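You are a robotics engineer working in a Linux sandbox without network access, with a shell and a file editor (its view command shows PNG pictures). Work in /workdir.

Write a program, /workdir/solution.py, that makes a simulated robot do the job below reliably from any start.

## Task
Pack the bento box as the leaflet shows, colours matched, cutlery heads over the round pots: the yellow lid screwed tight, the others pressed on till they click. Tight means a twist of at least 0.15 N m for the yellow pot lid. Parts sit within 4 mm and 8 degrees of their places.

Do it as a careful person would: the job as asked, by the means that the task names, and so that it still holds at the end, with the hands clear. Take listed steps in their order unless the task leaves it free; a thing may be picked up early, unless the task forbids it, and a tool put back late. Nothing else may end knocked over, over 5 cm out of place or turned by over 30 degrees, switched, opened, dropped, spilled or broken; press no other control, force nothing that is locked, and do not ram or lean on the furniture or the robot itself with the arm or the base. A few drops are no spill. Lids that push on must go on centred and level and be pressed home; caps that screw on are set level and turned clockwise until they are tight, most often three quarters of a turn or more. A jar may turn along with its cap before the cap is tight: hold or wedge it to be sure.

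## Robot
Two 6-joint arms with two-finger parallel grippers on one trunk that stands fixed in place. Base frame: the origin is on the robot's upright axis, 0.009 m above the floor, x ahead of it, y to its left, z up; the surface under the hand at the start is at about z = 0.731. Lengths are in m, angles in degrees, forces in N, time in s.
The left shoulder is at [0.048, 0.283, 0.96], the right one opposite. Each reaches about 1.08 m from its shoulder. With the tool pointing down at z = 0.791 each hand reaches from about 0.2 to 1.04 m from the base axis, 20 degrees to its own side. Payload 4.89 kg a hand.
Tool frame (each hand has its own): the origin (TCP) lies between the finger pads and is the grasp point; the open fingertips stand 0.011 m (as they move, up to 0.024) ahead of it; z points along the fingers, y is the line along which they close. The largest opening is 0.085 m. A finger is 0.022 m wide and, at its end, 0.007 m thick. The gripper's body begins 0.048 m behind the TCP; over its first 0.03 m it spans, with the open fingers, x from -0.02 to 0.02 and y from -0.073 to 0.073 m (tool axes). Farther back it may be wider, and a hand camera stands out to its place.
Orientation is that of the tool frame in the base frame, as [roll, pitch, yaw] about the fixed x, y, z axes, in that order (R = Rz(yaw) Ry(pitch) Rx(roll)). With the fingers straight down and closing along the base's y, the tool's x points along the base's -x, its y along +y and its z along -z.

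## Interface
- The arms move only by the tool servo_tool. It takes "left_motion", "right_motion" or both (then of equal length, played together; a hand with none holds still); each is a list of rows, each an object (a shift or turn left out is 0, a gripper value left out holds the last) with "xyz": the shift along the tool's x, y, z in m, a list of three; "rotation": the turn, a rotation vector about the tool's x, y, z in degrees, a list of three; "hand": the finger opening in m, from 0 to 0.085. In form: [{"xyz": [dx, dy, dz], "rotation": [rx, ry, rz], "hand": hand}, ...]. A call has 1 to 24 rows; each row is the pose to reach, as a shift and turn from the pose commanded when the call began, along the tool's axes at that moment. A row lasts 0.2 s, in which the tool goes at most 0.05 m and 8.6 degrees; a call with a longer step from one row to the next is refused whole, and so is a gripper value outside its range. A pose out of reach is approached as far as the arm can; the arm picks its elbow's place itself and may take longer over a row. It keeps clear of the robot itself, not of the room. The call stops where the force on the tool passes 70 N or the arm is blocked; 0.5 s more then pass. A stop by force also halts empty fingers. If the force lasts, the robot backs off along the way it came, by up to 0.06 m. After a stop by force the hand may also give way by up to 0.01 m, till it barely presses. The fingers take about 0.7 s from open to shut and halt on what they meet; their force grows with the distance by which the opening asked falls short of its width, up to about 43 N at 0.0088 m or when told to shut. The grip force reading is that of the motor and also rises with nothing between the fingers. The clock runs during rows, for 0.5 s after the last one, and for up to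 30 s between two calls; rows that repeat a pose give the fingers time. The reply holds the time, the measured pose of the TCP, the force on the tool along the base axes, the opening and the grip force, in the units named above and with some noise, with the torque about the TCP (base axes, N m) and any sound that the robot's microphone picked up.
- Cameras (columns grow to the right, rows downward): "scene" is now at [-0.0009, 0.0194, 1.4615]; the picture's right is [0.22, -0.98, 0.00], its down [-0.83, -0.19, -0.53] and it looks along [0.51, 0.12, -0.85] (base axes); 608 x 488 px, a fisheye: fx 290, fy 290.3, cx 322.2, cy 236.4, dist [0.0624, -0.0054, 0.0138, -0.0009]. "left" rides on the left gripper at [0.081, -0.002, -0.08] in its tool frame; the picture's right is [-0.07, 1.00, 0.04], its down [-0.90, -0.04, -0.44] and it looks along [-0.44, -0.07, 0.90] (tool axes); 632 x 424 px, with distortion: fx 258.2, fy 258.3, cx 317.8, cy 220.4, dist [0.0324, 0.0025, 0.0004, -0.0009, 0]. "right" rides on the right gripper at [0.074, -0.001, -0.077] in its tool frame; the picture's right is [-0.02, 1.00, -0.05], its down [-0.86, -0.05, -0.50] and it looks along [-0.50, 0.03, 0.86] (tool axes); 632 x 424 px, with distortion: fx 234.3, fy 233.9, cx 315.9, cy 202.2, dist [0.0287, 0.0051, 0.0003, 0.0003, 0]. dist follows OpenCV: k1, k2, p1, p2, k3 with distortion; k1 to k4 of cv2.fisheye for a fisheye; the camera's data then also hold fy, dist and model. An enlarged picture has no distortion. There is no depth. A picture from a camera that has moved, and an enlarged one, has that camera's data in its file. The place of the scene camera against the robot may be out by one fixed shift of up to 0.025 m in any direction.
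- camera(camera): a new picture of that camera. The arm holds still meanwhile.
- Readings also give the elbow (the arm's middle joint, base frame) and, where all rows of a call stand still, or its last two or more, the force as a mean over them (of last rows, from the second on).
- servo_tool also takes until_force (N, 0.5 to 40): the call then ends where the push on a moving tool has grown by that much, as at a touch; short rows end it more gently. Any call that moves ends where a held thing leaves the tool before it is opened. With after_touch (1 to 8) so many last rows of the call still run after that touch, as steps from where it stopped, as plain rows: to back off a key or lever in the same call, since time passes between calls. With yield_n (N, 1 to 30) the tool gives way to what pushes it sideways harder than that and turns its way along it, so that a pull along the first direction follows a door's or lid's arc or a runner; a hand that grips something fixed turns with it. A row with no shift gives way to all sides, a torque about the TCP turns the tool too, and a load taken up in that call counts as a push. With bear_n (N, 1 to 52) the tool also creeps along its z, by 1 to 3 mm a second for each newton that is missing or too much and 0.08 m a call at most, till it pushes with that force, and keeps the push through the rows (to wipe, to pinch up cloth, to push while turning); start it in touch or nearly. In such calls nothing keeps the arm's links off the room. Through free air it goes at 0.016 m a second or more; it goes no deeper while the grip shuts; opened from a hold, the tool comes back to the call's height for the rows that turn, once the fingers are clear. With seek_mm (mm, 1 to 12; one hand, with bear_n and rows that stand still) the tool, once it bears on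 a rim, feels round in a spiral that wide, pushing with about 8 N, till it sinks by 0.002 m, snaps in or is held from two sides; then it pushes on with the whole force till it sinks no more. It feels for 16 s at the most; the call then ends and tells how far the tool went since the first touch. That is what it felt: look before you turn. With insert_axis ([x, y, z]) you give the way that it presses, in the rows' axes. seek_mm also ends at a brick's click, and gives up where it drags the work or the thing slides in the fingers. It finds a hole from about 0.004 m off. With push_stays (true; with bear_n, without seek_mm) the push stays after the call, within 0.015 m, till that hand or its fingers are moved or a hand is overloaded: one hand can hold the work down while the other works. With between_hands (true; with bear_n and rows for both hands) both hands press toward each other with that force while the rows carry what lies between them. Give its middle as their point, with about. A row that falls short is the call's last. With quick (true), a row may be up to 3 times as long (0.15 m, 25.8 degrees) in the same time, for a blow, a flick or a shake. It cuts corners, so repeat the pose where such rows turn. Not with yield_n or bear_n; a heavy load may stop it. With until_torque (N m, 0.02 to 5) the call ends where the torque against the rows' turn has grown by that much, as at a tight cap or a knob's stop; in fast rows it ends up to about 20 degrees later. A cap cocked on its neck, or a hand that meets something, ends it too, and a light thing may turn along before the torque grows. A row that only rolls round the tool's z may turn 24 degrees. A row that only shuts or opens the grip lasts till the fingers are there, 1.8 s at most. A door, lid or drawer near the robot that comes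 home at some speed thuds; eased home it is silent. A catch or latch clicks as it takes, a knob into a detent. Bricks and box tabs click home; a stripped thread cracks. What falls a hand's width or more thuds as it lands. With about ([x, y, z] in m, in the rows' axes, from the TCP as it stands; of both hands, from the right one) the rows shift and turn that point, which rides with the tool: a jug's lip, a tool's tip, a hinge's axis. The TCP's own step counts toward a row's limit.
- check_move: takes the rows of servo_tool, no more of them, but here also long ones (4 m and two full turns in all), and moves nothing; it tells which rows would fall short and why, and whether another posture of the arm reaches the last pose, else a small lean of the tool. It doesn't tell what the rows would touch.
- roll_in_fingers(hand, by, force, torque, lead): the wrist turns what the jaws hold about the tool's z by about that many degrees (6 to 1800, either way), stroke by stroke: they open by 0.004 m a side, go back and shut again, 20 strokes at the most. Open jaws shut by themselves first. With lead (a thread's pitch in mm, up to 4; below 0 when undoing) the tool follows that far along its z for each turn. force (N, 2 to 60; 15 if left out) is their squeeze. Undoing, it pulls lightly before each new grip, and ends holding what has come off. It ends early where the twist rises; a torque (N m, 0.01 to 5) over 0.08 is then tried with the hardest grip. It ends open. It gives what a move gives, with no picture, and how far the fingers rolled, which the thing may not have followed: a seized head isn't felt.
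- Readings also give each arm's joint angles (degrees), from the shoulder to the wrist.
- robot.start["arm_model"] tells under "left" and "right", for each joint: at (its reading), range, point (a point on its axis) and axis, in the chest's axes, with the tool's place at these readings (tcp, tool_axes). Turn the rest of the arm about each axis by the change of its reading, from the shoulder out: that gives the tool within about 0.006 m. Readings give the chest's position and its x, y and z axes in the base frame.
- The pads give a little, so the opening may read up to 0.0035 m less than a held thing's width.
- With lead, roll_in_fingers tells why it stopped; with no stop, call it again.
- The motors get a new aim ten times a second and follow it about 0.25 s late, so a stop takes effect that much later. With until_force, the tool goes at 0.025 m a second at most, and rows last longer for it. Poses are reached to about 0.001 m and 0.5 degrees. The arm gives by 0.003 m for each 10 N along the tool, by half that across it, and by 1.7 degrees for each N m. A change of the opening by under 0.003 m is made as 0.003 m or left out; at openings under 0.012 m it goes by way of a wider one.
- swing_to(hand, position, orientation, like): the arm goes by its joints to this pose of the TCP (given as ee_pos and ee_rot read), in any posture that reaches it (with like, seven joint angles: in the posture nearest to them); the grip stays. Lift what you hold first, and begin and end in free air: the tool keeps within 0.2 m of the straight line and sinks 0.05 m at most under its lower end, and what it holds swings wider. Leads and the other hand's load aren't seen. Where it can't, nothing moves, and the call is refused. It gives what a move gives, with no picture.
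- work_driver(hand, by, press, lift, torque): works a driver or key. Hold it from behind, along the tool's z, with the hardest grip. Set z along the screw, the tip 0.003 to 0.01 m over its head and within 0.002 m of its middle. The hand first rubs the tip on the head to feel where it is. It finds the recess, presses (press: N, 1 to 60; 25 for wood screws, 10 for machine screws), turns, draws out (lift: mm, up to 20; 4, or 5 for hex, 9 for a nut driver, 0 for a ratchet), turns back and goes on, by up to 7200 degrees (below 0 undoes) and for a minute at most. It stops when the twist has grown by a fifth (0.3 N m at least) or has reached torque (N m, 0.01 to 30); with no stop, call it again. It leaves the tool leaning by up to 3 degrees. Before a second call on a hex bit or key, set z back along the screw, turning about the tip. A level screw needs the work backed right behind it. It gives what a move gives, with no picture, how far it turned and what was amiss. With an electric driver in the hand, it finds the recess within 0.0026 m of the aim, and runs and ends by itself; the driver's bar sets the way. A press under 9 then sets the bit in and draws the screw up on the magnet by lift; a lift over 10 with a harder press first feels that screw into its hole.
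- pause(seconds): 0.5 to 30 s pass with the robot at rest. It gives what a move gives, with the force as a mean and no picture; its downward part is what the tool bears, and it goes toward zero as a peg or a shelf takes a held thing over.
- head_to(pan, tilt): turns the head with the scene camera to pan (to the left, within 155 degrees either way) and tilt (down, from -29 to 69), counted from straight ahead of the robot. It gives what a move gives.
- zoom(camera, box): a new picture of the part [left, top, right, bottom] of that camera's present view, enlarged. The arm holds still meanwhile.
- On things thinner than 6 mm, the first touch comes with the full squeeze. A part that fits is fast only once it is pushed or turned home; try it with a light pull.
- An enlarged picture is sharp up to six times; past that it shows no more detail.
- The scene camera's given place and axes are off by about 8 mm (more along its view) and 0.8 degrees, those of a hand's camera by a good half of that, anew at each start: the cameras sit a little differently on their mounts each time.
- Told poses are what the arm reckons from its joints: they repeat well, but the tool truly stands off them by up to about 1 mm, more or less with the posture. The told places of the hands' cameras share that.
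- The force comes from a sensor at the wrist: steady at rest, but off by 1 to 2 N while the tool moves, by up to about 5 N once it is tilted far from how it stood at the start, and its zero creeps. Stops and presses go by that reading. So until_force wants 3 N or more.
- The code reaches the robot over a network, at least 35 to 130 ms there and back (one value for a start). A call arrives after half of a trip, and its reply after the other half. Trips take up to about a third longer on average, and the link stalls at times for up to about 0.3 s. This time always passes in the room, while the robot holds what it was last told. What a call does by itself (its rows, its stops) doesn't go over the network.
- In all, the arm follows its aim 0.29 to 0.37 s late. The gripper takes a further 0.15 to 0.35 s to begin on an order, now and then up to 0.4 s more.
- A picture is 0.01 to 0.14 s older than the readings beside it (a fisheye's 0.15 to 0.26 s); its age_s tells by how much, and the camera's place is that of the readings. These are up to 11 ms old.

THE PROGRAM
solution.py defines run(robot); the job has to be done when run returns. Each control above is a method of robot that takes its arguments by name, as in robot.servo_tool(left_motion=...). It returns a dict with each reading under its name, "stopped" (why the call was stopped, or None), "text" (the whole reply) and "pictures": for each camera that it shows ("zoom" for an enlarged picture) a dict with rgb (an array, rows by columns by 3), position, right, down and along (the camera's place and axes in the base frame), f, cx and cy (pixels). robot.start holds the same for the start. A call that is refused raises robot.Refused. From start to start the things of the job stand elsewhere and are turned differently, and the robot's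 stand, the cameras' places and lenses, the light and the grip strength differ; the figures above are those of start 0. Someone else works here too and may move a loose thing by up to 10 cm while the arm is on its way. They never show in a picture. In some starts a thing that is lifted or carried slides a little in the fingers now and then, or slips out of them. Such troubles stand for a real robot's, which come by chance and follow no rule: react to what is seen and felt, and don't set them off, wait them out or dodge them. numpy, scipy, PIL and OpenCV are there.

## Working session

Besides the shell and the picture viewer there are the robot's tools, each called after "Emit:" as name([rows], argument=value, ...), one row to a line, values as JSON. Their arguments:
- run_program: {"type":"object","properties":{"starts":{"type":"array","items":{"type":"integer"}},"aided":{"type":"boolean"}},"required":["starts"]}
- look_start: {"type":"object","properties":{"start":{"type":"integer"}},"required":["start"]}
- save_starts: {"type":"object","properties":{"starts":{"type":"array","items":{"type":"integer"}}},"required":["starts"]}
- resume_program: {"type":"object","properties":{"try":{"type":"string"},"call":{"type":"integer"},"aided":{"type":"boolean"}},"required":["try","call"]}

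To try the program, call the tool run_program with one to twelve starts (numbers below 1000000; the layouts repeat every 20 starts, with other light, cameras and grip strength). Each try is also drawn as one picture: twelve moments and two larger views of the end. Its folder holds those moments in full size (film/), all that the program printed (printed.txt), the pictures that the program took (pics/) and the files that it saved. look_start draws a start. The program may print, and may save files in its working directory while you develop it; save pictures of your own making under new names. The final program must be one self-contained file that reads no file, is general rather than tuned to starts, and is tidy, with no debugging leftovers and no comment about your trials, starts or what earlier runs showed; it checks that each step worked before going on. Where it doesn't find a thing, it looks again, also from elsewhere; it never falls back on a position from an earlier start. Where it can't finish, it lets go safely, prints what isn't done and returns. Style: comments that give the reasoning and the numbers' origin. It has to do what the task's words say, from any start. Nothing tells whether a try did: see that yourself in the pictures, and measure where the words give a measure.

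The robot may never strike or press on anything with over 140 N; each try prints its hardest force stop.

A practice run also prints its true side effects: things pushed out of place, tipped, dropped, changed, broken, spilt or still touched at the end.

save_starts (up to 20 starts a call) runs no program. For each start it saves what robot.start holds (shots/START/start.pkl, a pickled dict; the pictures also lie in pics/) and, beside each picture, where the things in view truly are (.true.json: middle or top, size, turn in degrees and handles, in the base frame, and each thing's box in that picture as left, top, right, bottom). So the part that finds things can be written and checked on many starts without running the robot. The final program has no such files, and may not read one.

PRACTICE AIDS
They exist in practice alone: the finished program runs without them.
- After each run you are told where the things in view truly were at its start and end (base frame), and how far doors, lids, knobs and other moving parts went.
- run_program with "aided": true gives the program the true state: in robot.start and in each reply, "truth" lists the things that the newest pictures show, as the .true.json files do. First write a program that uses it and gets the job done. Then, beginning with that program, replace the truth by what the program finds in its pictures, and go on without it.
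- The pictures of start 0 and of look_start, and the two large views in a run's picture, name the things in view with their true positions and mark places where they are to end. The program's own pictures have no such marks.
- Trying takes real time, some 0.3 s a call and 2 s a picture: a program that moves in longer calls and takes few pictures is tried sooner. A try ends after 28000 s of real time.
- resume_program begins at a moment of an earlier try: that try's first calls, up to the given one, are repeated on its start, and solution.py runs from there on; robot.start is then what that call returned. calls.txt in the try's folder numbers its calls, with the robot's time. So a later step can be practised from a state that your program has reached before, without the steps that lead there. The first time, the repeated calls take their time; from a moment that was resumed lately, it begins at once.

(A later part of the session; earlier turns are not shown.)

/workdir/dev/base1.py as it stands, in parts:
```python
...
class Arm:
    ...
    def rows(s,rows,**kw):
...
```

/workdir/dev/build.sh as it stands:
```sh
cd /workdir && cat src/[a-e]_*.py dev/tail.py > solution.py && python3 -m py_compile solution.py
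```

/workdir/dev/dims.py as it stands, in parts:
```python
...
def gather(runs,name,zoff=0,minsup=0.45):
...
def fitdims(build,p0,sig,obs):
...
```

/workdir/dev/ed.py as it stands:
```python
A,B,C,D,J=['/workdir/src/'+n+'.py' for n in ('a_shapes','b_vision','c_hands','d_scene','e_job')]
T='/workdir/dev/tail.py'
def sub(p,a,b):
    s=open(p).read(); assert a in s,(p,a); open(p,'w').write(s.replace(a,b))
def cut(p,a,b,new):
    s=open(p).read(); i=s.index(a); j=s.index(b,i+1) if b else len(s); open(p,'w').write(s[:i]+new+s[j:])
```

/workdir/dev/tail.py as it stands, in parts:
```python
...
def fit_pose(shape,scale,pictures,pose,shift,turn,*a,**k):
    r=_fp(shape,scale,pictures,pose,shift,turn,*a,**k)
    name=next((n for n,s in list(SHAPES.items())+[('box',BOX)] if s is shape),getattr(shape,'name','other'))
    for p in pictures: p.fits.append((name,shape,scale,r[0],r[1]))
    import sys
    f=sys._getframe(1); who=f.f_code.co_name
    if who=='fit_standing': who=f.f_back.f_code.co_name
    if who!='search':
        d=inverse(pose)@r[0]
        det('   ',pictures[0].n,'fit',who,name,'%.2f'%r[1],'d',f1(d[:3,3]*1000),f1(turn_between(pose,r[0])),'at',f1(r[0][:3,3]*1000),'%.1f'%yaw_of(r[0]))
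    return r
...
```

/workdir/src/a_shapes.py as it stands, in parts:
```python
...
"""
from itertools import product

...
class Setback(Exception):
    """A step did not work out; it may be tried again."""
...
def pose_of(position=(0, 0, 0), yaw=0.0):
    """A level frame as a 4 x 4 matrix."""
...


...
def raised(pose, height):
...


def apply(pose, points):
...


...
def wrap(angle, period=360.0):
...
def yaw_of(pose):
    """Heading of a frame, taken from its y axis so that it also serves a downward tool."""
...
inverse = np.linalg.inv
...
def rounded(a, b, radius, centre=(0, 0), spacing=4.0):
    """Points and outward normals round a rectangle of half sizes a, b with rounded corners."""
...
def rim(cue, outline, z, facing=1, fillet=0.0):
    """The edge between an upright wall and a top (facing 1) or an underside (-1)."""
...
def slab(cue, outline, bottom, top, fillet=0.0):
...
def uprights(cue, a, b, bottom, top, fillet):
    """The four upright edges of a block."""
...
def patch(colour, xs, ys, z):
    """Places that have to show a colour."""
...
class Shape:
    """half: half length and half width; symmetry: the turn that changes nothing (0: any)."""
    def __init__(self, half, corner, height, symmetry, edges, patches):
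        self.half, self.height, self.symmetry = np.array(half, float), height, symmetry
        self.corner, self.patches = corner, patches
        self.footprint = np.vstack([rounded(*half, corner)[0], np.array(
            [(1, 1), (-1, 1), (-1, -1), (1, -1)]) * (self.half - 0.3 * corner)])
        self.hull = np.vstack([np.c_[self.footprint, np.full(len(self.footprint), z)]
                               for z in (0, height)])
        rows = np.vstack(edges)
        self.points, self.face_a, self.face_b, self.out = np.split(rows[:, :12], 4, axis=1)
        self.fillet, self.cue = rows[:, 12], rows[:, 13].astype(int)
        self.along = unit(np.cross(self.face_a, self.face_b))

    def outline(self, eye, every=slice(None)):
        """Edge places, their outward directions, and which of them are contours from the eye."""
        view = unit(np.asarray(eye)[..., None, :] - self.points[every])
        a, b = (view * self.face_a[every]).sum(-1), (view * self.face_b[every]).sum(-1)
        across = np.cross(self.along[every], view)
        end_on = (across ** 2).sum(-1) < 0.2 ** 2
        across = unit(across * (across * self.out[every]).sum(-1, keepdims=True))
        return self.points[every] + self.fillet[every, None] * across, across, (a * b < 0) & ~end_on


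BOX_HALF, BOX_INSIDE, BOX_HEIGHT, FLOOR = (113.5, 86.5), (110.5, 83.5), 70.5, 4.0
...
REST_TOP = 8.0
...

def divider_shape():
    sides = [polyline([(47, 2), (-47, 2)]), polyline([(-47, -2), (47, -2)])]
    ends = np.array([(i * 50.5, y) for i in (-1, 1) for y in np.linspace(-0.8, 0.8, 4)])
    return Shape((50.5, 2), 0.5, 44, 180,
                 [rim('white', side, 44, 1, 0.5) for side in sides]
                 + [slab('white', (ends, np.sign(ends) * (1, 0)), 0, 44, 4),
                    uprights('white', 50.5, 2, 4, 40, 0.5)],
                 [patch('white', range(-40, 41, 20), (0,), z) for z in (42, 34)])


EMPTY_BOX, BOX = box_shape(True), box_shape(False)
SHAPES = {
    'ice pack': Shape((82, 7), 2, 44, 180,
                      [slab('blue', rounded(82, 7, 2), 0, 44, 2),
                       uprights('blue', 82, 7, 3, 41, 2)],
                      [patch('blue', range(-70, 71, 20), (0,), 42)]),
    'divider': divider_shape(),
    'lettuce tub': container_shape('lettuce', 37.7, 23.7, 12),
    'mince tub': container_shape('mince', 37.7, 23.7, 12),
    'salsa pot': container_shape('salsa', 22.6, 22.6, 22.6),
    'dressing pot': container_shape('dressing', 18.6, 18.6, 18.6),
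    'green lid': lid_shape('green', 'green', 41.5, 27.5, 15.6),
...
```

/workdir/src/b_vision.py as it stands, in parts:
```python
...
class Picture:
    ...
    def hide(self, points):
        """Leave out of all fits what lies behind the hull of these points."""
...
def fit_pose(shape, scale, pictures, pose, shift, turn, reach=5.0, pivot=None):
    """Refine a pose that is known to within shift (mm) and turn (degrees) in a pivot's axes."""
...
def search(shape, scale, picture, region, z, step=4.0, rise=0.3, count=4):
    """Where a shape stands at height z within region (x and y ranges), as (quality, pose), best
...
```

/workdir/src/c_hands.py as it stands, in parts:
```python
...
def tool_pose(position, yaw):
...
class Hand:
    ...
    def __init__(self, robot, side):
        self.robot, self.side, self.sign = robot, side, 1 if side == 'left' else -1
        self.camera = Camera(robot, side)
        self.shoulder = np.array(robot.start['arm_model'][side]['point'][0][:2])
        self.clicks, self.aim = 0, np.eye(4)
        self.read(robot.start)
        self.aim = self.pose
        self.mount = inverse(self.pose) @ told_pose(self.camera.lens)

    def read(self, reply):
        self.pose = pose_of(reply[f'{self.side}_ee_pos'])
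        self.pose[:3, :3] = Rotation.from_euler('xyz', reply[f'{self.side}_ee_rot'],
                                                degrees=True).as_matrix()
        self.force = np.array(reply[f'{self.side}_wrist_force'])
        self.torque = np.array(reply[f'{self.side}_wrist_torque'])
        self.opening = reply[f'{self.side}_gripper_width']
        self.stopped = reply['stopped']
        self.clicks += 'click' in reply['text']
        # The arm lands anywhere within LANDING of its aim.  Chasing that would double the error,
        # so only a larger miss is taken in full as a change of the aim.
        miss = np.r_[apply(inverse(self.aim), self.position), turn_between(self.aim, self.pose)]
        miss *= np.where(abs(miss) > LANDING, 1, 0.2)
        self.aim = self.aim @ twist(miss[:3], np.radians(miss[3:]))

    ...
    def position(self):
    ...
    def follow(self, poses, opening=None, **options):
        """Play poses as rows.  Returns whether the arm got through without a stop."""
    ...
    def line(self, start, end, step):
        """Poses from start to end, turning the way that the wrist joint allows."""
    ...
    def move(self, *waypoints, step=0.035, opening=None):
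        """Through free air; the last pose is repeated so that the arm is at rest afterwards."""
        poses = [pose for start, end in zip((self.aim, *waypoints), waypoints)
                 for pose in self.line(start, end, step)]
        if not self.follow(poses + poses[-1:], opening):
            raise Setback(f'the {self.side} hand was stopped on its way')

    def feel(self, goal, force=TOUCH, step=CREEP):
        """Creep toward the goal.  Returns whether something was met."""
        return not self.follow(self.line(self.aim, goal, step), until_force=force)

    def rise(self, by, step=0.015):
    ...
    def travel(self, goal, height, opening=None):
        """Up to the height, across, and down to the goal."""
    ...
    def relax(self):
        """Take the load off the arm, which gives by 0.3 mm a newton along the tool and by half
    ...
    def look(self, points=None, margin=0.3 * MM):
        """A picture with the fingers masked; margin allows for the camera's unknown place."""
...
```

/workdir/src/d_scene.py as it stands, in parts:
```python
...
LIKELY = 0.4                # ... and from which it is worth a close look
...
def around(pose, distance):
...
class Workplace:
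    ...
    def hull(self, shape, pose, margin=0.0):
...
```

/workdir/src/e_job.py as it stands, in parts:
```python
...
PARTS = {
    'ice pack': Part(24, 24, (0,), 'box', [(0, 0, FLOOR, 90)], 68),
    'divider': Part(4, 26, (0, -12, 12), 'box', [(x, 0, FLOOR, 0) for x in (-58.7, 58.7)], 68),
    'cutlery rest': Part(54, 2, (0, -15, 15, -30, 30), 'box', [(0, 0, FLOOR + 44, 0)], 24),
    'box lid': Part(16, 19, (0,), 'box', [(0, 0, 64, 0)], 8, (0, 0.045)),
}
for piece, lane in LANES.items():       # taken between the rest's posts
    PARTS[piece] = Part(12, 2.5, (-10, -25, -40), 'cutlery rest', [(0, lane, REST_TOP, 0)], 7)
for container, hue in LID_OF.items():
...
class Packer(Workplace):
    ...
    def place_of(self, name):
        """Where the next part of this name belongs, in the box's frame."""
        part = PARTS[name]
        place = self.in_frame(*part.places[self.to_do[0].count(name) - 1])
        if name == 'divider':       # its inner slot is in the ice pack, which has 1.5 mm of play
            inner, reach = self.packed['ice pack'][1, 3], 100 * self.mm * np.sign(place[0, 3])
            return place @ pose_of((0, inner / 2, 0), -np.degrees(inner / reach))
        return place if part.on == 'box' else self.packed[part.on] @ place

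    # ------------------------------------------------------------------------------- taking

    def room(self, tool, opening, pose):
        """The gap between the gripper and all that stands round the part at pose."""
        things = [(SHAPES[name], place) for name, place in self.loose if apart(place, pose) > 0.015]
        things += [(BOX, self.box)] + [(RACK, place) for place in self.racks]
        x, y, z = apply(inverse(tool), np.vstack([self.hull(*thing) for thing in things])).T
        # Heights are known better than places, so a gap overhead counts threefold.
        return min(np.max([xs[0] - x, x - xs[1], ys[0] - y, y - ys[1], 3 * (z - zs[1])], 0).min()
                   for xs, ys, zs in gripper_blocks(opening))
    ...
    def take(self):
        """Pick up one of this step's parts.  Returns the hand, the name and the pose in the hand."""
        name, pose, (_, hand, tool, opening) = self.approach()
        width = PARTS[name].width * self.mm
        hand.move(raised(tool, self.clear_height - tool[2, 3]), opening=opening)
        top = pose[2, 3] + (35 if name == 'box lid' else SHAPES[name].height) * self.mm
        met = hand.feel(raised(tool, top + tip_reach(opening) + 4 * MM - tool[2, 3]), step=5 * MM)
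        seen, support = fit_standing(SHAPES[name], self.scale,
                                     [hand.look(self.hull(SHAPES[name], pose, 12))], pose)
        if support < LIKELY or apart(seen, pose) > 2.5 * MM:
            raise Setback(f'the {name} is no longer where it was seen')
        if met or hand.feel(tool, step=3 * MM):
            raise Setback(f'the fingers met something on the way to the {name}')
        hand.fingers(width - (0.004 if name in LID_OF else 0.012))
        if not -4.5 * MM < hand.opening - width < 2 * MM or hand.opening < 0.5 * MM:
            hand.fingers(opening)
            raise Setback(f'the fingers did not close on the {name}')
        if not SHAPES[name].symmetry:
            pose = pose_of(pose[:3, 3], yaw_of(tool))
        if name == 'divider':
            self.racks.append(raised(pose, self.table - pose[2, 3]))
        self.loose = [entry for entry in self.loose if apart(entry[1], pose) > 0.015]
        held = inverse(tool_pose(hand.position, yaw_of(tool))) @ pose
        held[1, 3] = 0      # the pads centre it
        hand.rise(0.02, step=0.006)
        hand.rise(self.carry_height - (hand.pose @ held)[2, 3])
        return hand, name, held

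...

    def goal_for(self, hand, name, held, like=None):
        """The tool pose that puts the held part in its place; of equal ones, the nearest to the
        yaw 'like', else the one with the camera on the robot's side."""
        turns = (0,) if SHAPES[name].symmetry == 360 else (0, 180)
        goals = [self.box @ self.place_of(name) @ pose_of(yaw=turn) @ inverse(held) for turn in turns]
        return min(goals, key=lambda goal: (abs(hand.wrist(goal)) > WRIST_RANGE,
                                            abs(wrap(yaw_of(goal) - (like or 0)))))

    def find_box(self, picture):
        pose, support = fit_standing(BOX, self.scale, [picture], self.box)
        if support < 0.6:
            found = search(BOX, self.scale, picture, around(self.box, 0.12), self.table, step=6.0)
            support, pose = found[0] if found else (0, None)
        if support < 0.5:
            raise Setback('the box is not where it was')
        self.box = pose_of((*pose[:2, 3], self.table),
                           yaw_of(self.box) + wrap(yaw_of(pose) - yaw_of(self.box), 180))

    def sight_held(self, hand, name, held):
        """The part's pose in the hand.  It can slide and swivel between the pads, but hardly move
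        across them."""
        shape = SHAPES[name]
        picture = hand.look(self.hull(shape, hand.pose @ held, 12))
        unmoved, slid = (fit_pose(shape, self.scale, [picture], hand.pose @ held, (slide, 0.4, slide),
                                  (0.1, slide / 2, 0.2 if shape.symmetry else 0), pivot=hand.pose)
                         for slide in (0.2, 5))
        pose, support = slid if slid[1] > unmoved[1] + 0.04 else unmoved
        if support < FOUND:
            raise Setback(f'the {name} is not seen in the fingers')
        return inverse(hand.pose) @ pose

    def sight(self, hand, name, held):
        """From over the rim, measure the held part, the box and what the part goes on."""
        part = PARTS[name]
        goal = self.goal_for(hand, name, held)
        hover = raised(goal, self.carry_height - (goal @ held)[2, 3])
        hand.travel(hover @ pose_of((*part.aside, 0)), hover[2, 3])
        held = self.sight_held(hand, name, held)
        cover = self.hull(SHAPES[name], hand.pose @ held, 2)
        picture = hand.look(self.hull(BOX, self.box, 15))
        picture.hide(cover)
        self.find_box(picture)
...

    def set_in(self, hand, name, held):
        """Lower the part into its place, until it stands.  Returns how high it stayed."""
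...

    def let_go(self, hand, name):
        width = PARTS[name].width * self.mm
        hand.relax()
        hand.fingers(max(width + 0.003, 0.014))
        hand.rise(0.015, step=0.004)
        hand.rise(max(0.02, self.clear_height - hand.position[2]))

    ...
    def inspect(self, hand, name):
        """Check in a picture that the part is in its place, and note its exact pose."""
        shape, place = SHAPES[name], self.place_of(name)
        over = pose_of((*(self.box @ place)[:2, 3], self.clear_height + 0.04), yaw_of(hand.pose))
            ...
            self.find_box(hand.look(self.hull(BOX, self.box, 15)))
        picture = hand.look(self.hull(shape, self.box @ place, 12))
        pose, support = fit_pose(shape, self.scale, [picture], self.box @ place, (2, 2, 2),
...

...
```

View /workdir/tmp/a.png

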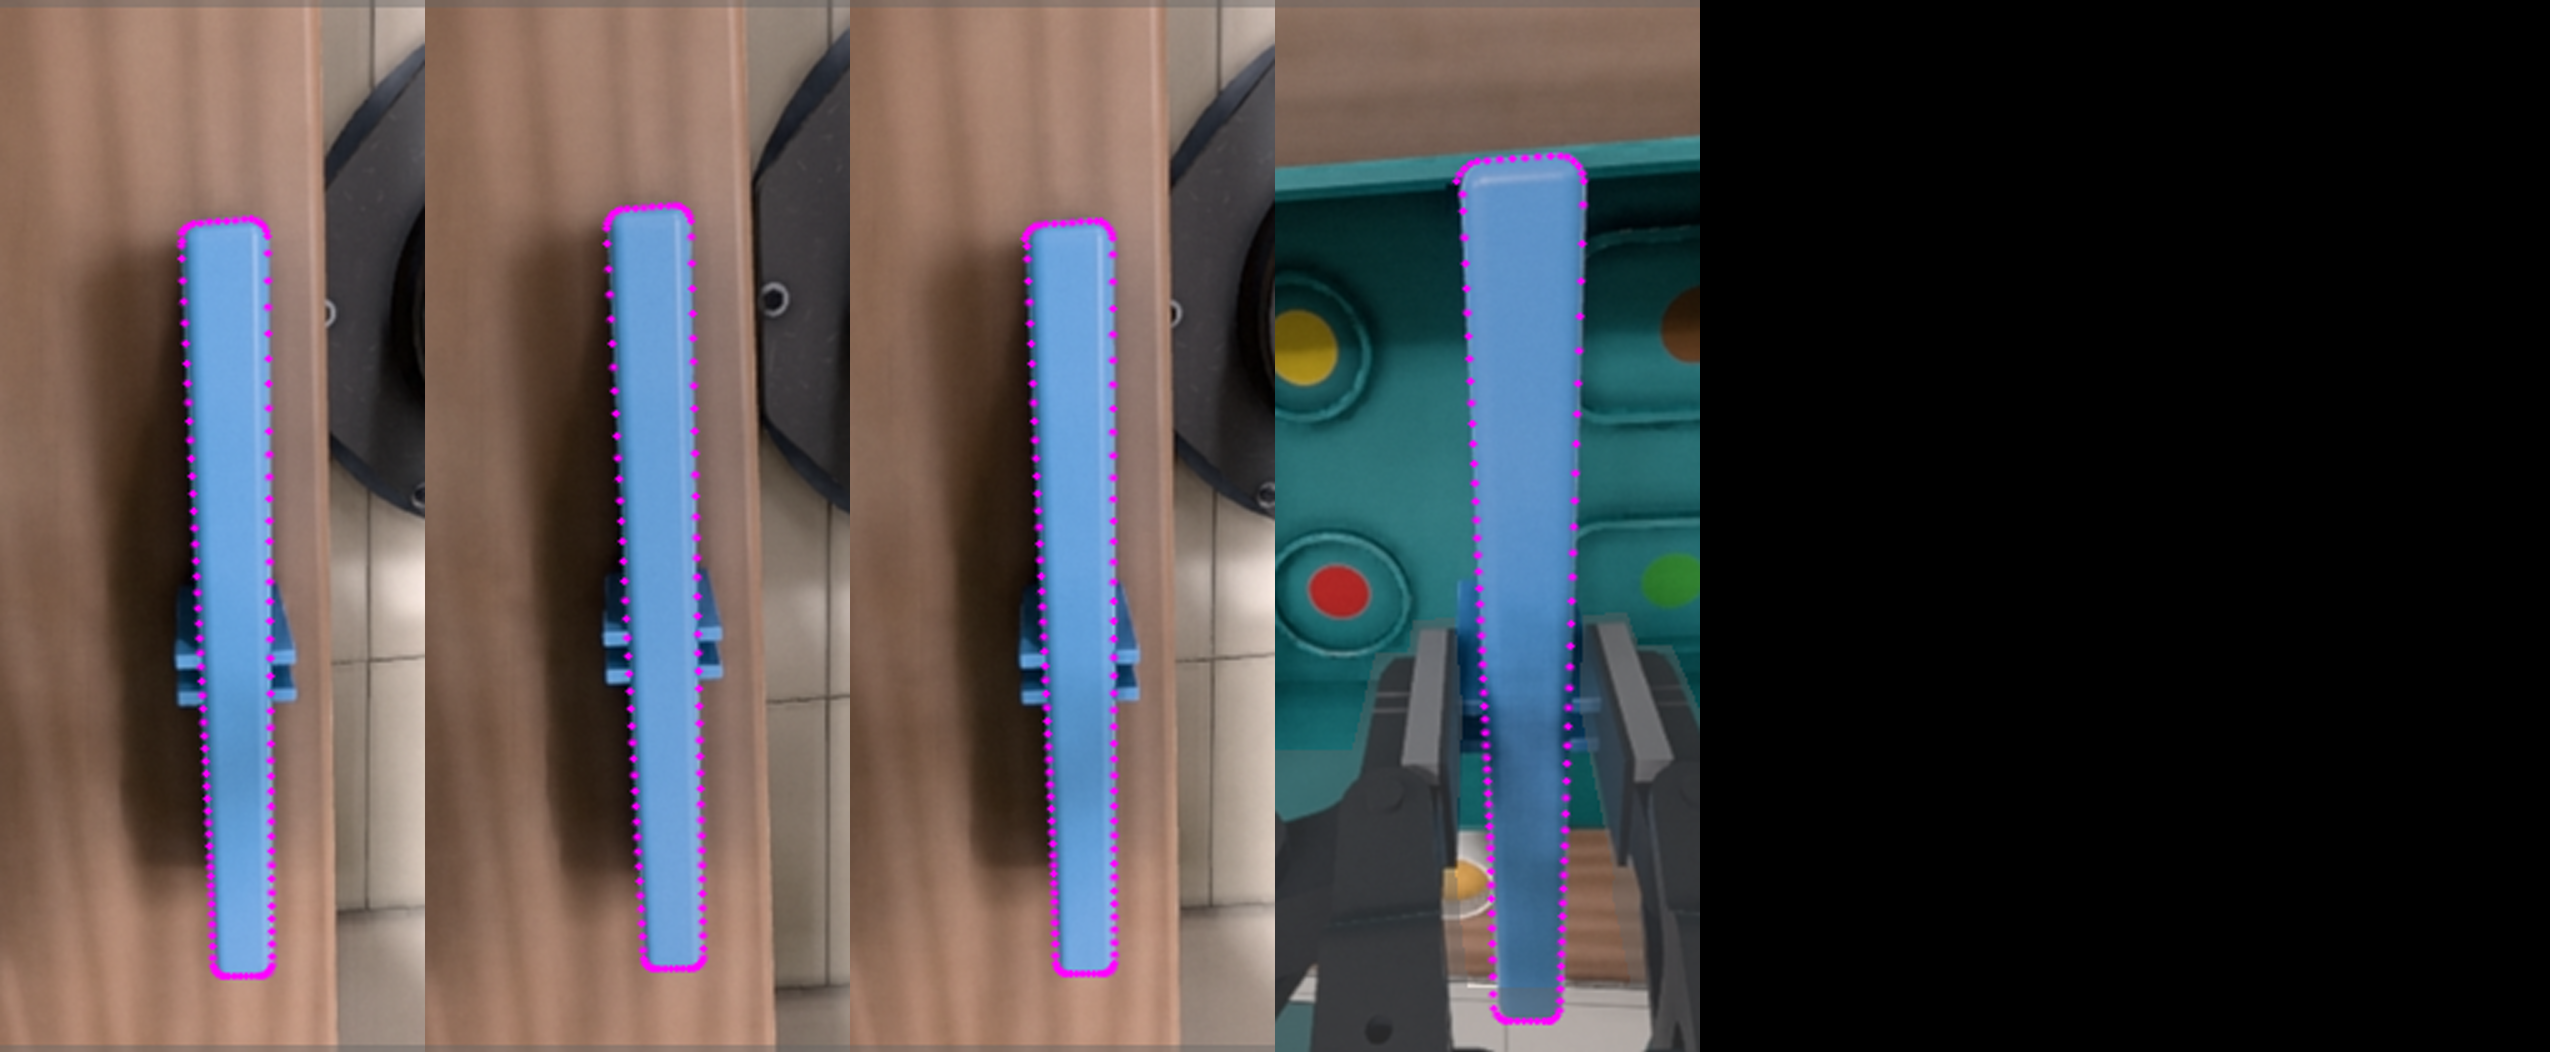

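```bash
cd /workdir && python3 - <<'E'
exec(open('dev/ed.py').read())
cut(A,"    'ice pack': Shape(","    'divider': d","    'ice pack': ice_pack_shape(),\n")
sub(A,"def divider_shape():",'''def ice_pack_shape():
    """A rounded block with a pair of ribs on each side: the dividers' inner slots."""
    ribs = np.array([(x, side * y) for x in (-5.7, 5.7) for side in (-1, 1) for y in (8.5, 9.5, 10.5)])
    return Shape((81.5, 7.1), 2.5, 44, 180,
                 [slab('blue', rounded(81.5, 7.1, 2.5), 0, 44, 2.5),
                  uprights('blue', 81.5, 7.1, 3, 41, 2.5),
                  rim('blue', (ribs, np.sign(ribs) * (1, 0)), 42)],
                 [patch('blue', range(-70, 71, 20), (0,), 42)])


def divider_shape():''')
sub(A,"37.7, 23.7, 12)","37.6, 23.9, 12)"); sub(A,"22.6, 22.6, 22.6","22.7, 22.7, 22.7"); sub(A,"18.6, 18.6, 18.6","18.8, 18.8, 18.8")
sub(A,"""        rows = np.vstack(edges)
""","""        self.rows = rows = np.vstack(edges)
""")
sub(A,"    def outline(self,",'''    def without_foot(self):
        """The shape as it shows in the box, where seats and guides hide its lower edge."""
        return Shape(self.half, self.corner, self.height, self.symmetry,
                     [self.rows[self.out[:, 2] >= 0]], self.patches)

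    def outline(self,''')
sub(C,"self.clicks += 'click' in reply['text']","self.clicks += bool(re.search('heard:.*(click|snap)', reply['text']))")
sub(A,"from itertools import product","import re\nfrom itertools import product")
cut(C,"        poses = [pose for start, end in zip","    def feel","""        poses = [pose for start, end in zip((self.aim, *waypoints), waypoints)
                 for pose in self.line(start, end, step)]
        while not self.follow(poses + poses[-1:], opening):
            # A thing that both fingertips merely leant on also counts as held, and as lost.
            if self.holding or 'left the tool' not in self.stopped:
                raise Setback(f'the {self.side} hand was stopped on its way')
            poses = poses[np.argmin([np.linalg.norm(pose - self.aim) for pose in poses]):]

""")
sub(C,"self.clicks, self.aim = 0, np.eye(4)","self.clicks, self.holding, self.aim = 0, None, np.eye(4)")
sub(J,"        held[1, 3] = 0 ","        hand.holding = name\n        held[1, 3] = 0 ")
sub(J,"        hand.relax()\n","        hand.relax()\n        hand.holding = None\n")
cut(J,"    def find_box","    def sight_held",'''    def find_box(self, hand, tool, aside=0.0, cover=None):
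        """Measure the box with the tool at this height and turn.  The camera sees little behind
        itself, so it goes over the near wall.  cover: what the hand holds, in the tool's frame."""
        back = abs((inverse(self.box) @ tool)[:2, 0]) @ BOX_HALF * self.mm - hand.mount[0, 3]
        station = pose_of((*(self.box - tool)[:2, 3], 0)) @ tool @ pose_of((back - 0.005, aside, 0))
        hand.travel(station, station[2, 3])
        picture = hand.look(self.hull(BOX, self.box, 15))
        if cover is not None:
            picture.hide(apply(hand.pose, cover))
        pose, support = fit_pose(BOX, self.scale, [picture], self.box, (2, 2, 0.3), (0, 0, 2))
        if support < 0.6:
            found = search(BOX, self.scale, picture, around(self.box, 0.12), self.table, step=6.0)
            support, pose = found[0] if found else (0, None)
        if support < 0.5:
            raise Setback('the box is not where it was')
        self.box = pose_of((*pose[:2, 3], self.table),
                           yaw_of(self.box) + wrap(yaw_of(pose) - yaw_of(self.box), 180))

''')
cut(J,"        part = PARTS[name]\n        goal = self.goal_for(hand, name, held)\n","    def set_in",'''        part = PARTS[name]
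        self.find_box(hand, self.over(self.goal_for(hand, name, held), held), part.aside[1],
                      self.hull(SHAPES[name], held, 4))
        if part.on != 'box':
            hover = self.over(self.goal_for(hand, name, held, yaw_of(hand.pose)), held)
            hand.move(hover @ pose_of((*part.aside, 0)))
            base, pose = SHAPES[part.on].without_foot(), self.box @ self.packed[part.on]
            picture = hand.look(self.hull(base, pose, 12))
            picture.hide(self.hull(SHAPES[name], hand.pose @ held, 4))
            pose, support = fit_pose(base, self.scale, [picture], pose, (1, 1, 0.3),
                                     (0, 0, 1 if base.symmetry else 0), 3.0)
            if support > LIKELY:
                self.packed[part.on] = inverse(self.box) @ pose
        return self.sight_held(hand, name, held)

''')
sub(J,"    def goal_for",'''    def over(self, goal, held):
        return raised(goal, self.carry_height - (goal @ held)[2, 3])

    def goal_for''')
sub(J,"hover = raised(goal, self.carry_height - (goal @ held)[2, 3])","hover = self.over(goal, held)")
cut(J,"        shape, place = SHAPES[name], self.place_of(name)","        picture = hand.look(self.hull(shape, self.box @ place","""        shape, place = SHAPES[name].without_foot(), self.place_of(name)
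        above = tool_pose((*hand.position[:2], self.clear_height + 0.03),
                          wrap(yaw_of(self.box @ place), 180))
        hand.move(above, opening=0.085)
        if name != 'box lid':
            self.find_box(hand, above)
        above[:2, 3] = (self.box @ place)[:2, 3]
        hand.move(above @ pose_of((shape.half[0] * self.mm - hand.mount[0, 3] - 0.005, 0, 0)))
""")
sub(J,"(0, lane, REST_TOP, 0)], 7)","(0, lane, REST_TOP, 0)], 7,\n                        (0.035, 0))")
sub(T,"if s is shape),getattr","if s.patches is shape.patches),getattr")
sub(T,"if who!='search':","if who=='<genexpr>': who='held'\n    if who!='search':")
E
cat > dev/t3.py <<'E'
exec(open('/workdir/dev/dims.py').read())
runs=[(r,1.0459,0.7311) for r in ('009_start0','012_start0','011_start0')]
obs=gather(runs,'ice pack')
def b(x,z,a):
    ribs = np.array([(i*x, side * y) for i in (-1,1) for side in (-1, 1) for y in (8.5, 9.5, 10.5)])
    return Shape((81.5, 7.1), 2.5, 44, 180,[slab('blue', rounded(a, 7.1, 2.5), 0, 44, 2.5),rim('blue', (ribs, np.sign(ribs) * (1, 0)), z)],[])
fitdims(b,(5.7,42,81.5),(.01,3,1),obs); fitdims(b,(5.7,42,81.5),(1,3,1),obs)
E
python3 dev/t3.py; sh dev/build.sh;  echo '{"state":"/workdir/runs/012_start0/state/223.pkl"}' > dev/cfg.json; sed -n '1,3p;178,184p' runs/012_start0/calls.txt; wc -l runs/012_start0/calls.txt
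```

```text
17 pics [5.70 42.00 81.50] -> [5.71 41.90 81.34] sup [0.82 0.80 0.81 0.86 0.80 0.75 0.88 0.88 0.76 0.81 0.79 0.82 0.88 0.82 0.78 0.87 0.76]
17 pics [5.70 42.00 81.50] -> [6.56 40.42 81.34] sup [0.81 0.80 0.81 0.86 0.80 0.78 0.88 0.88 0.76 0.81 0.79 0.82 0.88 0.80 0.78 0.87 0.78]
1 2.8 s servo_tool
2 5.5 s servo_tool
3 5.7 s zoom
178 335.3 s servo_tool
179 335.4 s zoom
180 336.8 s servo_tool
181 340.1 s servo_tool
182 340.3 s zoom
183 341.7 s servo_tool
184 343.4 s servo_tool
252 runs/012_start0/calls.txt
```

Emit:
resume_program(try="012_start0", call=223, aided=true)

```text
start 0: the program ran to its end; ended at 989 s after 283 calls; force stops 0; side effects: none; picture: runs/013_start0/film.png
truly, at the start (base frame, m): bento box middle [0.504, 0.025, 0.769], turned -91.0 degrees; ice pack middle [0.371, -0.044, 0.754], turned 178.0 degrees; divider middle [0.541, -0.193, 0.76], turned 81.0 degrees; divider middle [0.578, -0.199, 0.76], turned 81.0 degrees; lettuce tub middle [0.671, -0.272, 0.751], turned 143.0 degrees; mince tub middle [0.34, -0.192, 0.751], turned -157.0 degrees; salsa pot middle [0.396, -0.312, 0.751], turned -88.0 degrees; dressing pot middle [0.668, -0.004, 0.751], turned 33.0 degrees; travel fork middle [0.345, 0.497, 0.736], turned -89.0 degrees; travel spoon middle [0.428, 0.261, 0.736], turned -77.0 degrees; cutlery rest middle [0.558, 0.434, 0.739], turned -11.0 degrees; green tub lid middle [0.474, -0.16, 0.737], turned -109.0 degrees; brown tub lid middle [0.717, -0.443, 0.737], turned 179.0 degrees; red pot lid middle [0.502, -0.358, 0.737], turned -173.0 degrees; yellow pot lid middle [0.54, -0.463, 0.737], turned -97.0 degrees; bento lid middle [0.598, 0.269, 0.75], turned 3.0 degrees
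truly, at the end (base frame, m): bento box middle [0.507, 0.008, 0.769], turned -91.0 degrees; ice pack middle [0.506, 0.008, 0.758], turned 89.0 degrees; divider middle [0.508, 0.071, 0.758], turned 89.0 degrees; divider middle [0.506, -0.053, 0.758], turned -90.0 degrees; lettuce tub middle [0.553, 0.069, 0.755], turned -91.0 degrees; dressing pot middle [0.461, -0.053, 0.755], turned 27.0 degrees; travel fork middle [0.523, 0.011, 0.795], turned -91.0 degrees; travel spoon middle [0.494, 0.008, 0.795], turned -91.0 degrees; cutlery rest middle [0.508, 0.01, 0.789], turned -91.0 degrees; bento lid middle [0.507, 0.008, 0.817], turned 89.0 degrees; divider rack middle [0.56, -0.196, 0.741], turned -99.0 degrees
left: [] calls 506 cpu 5
```

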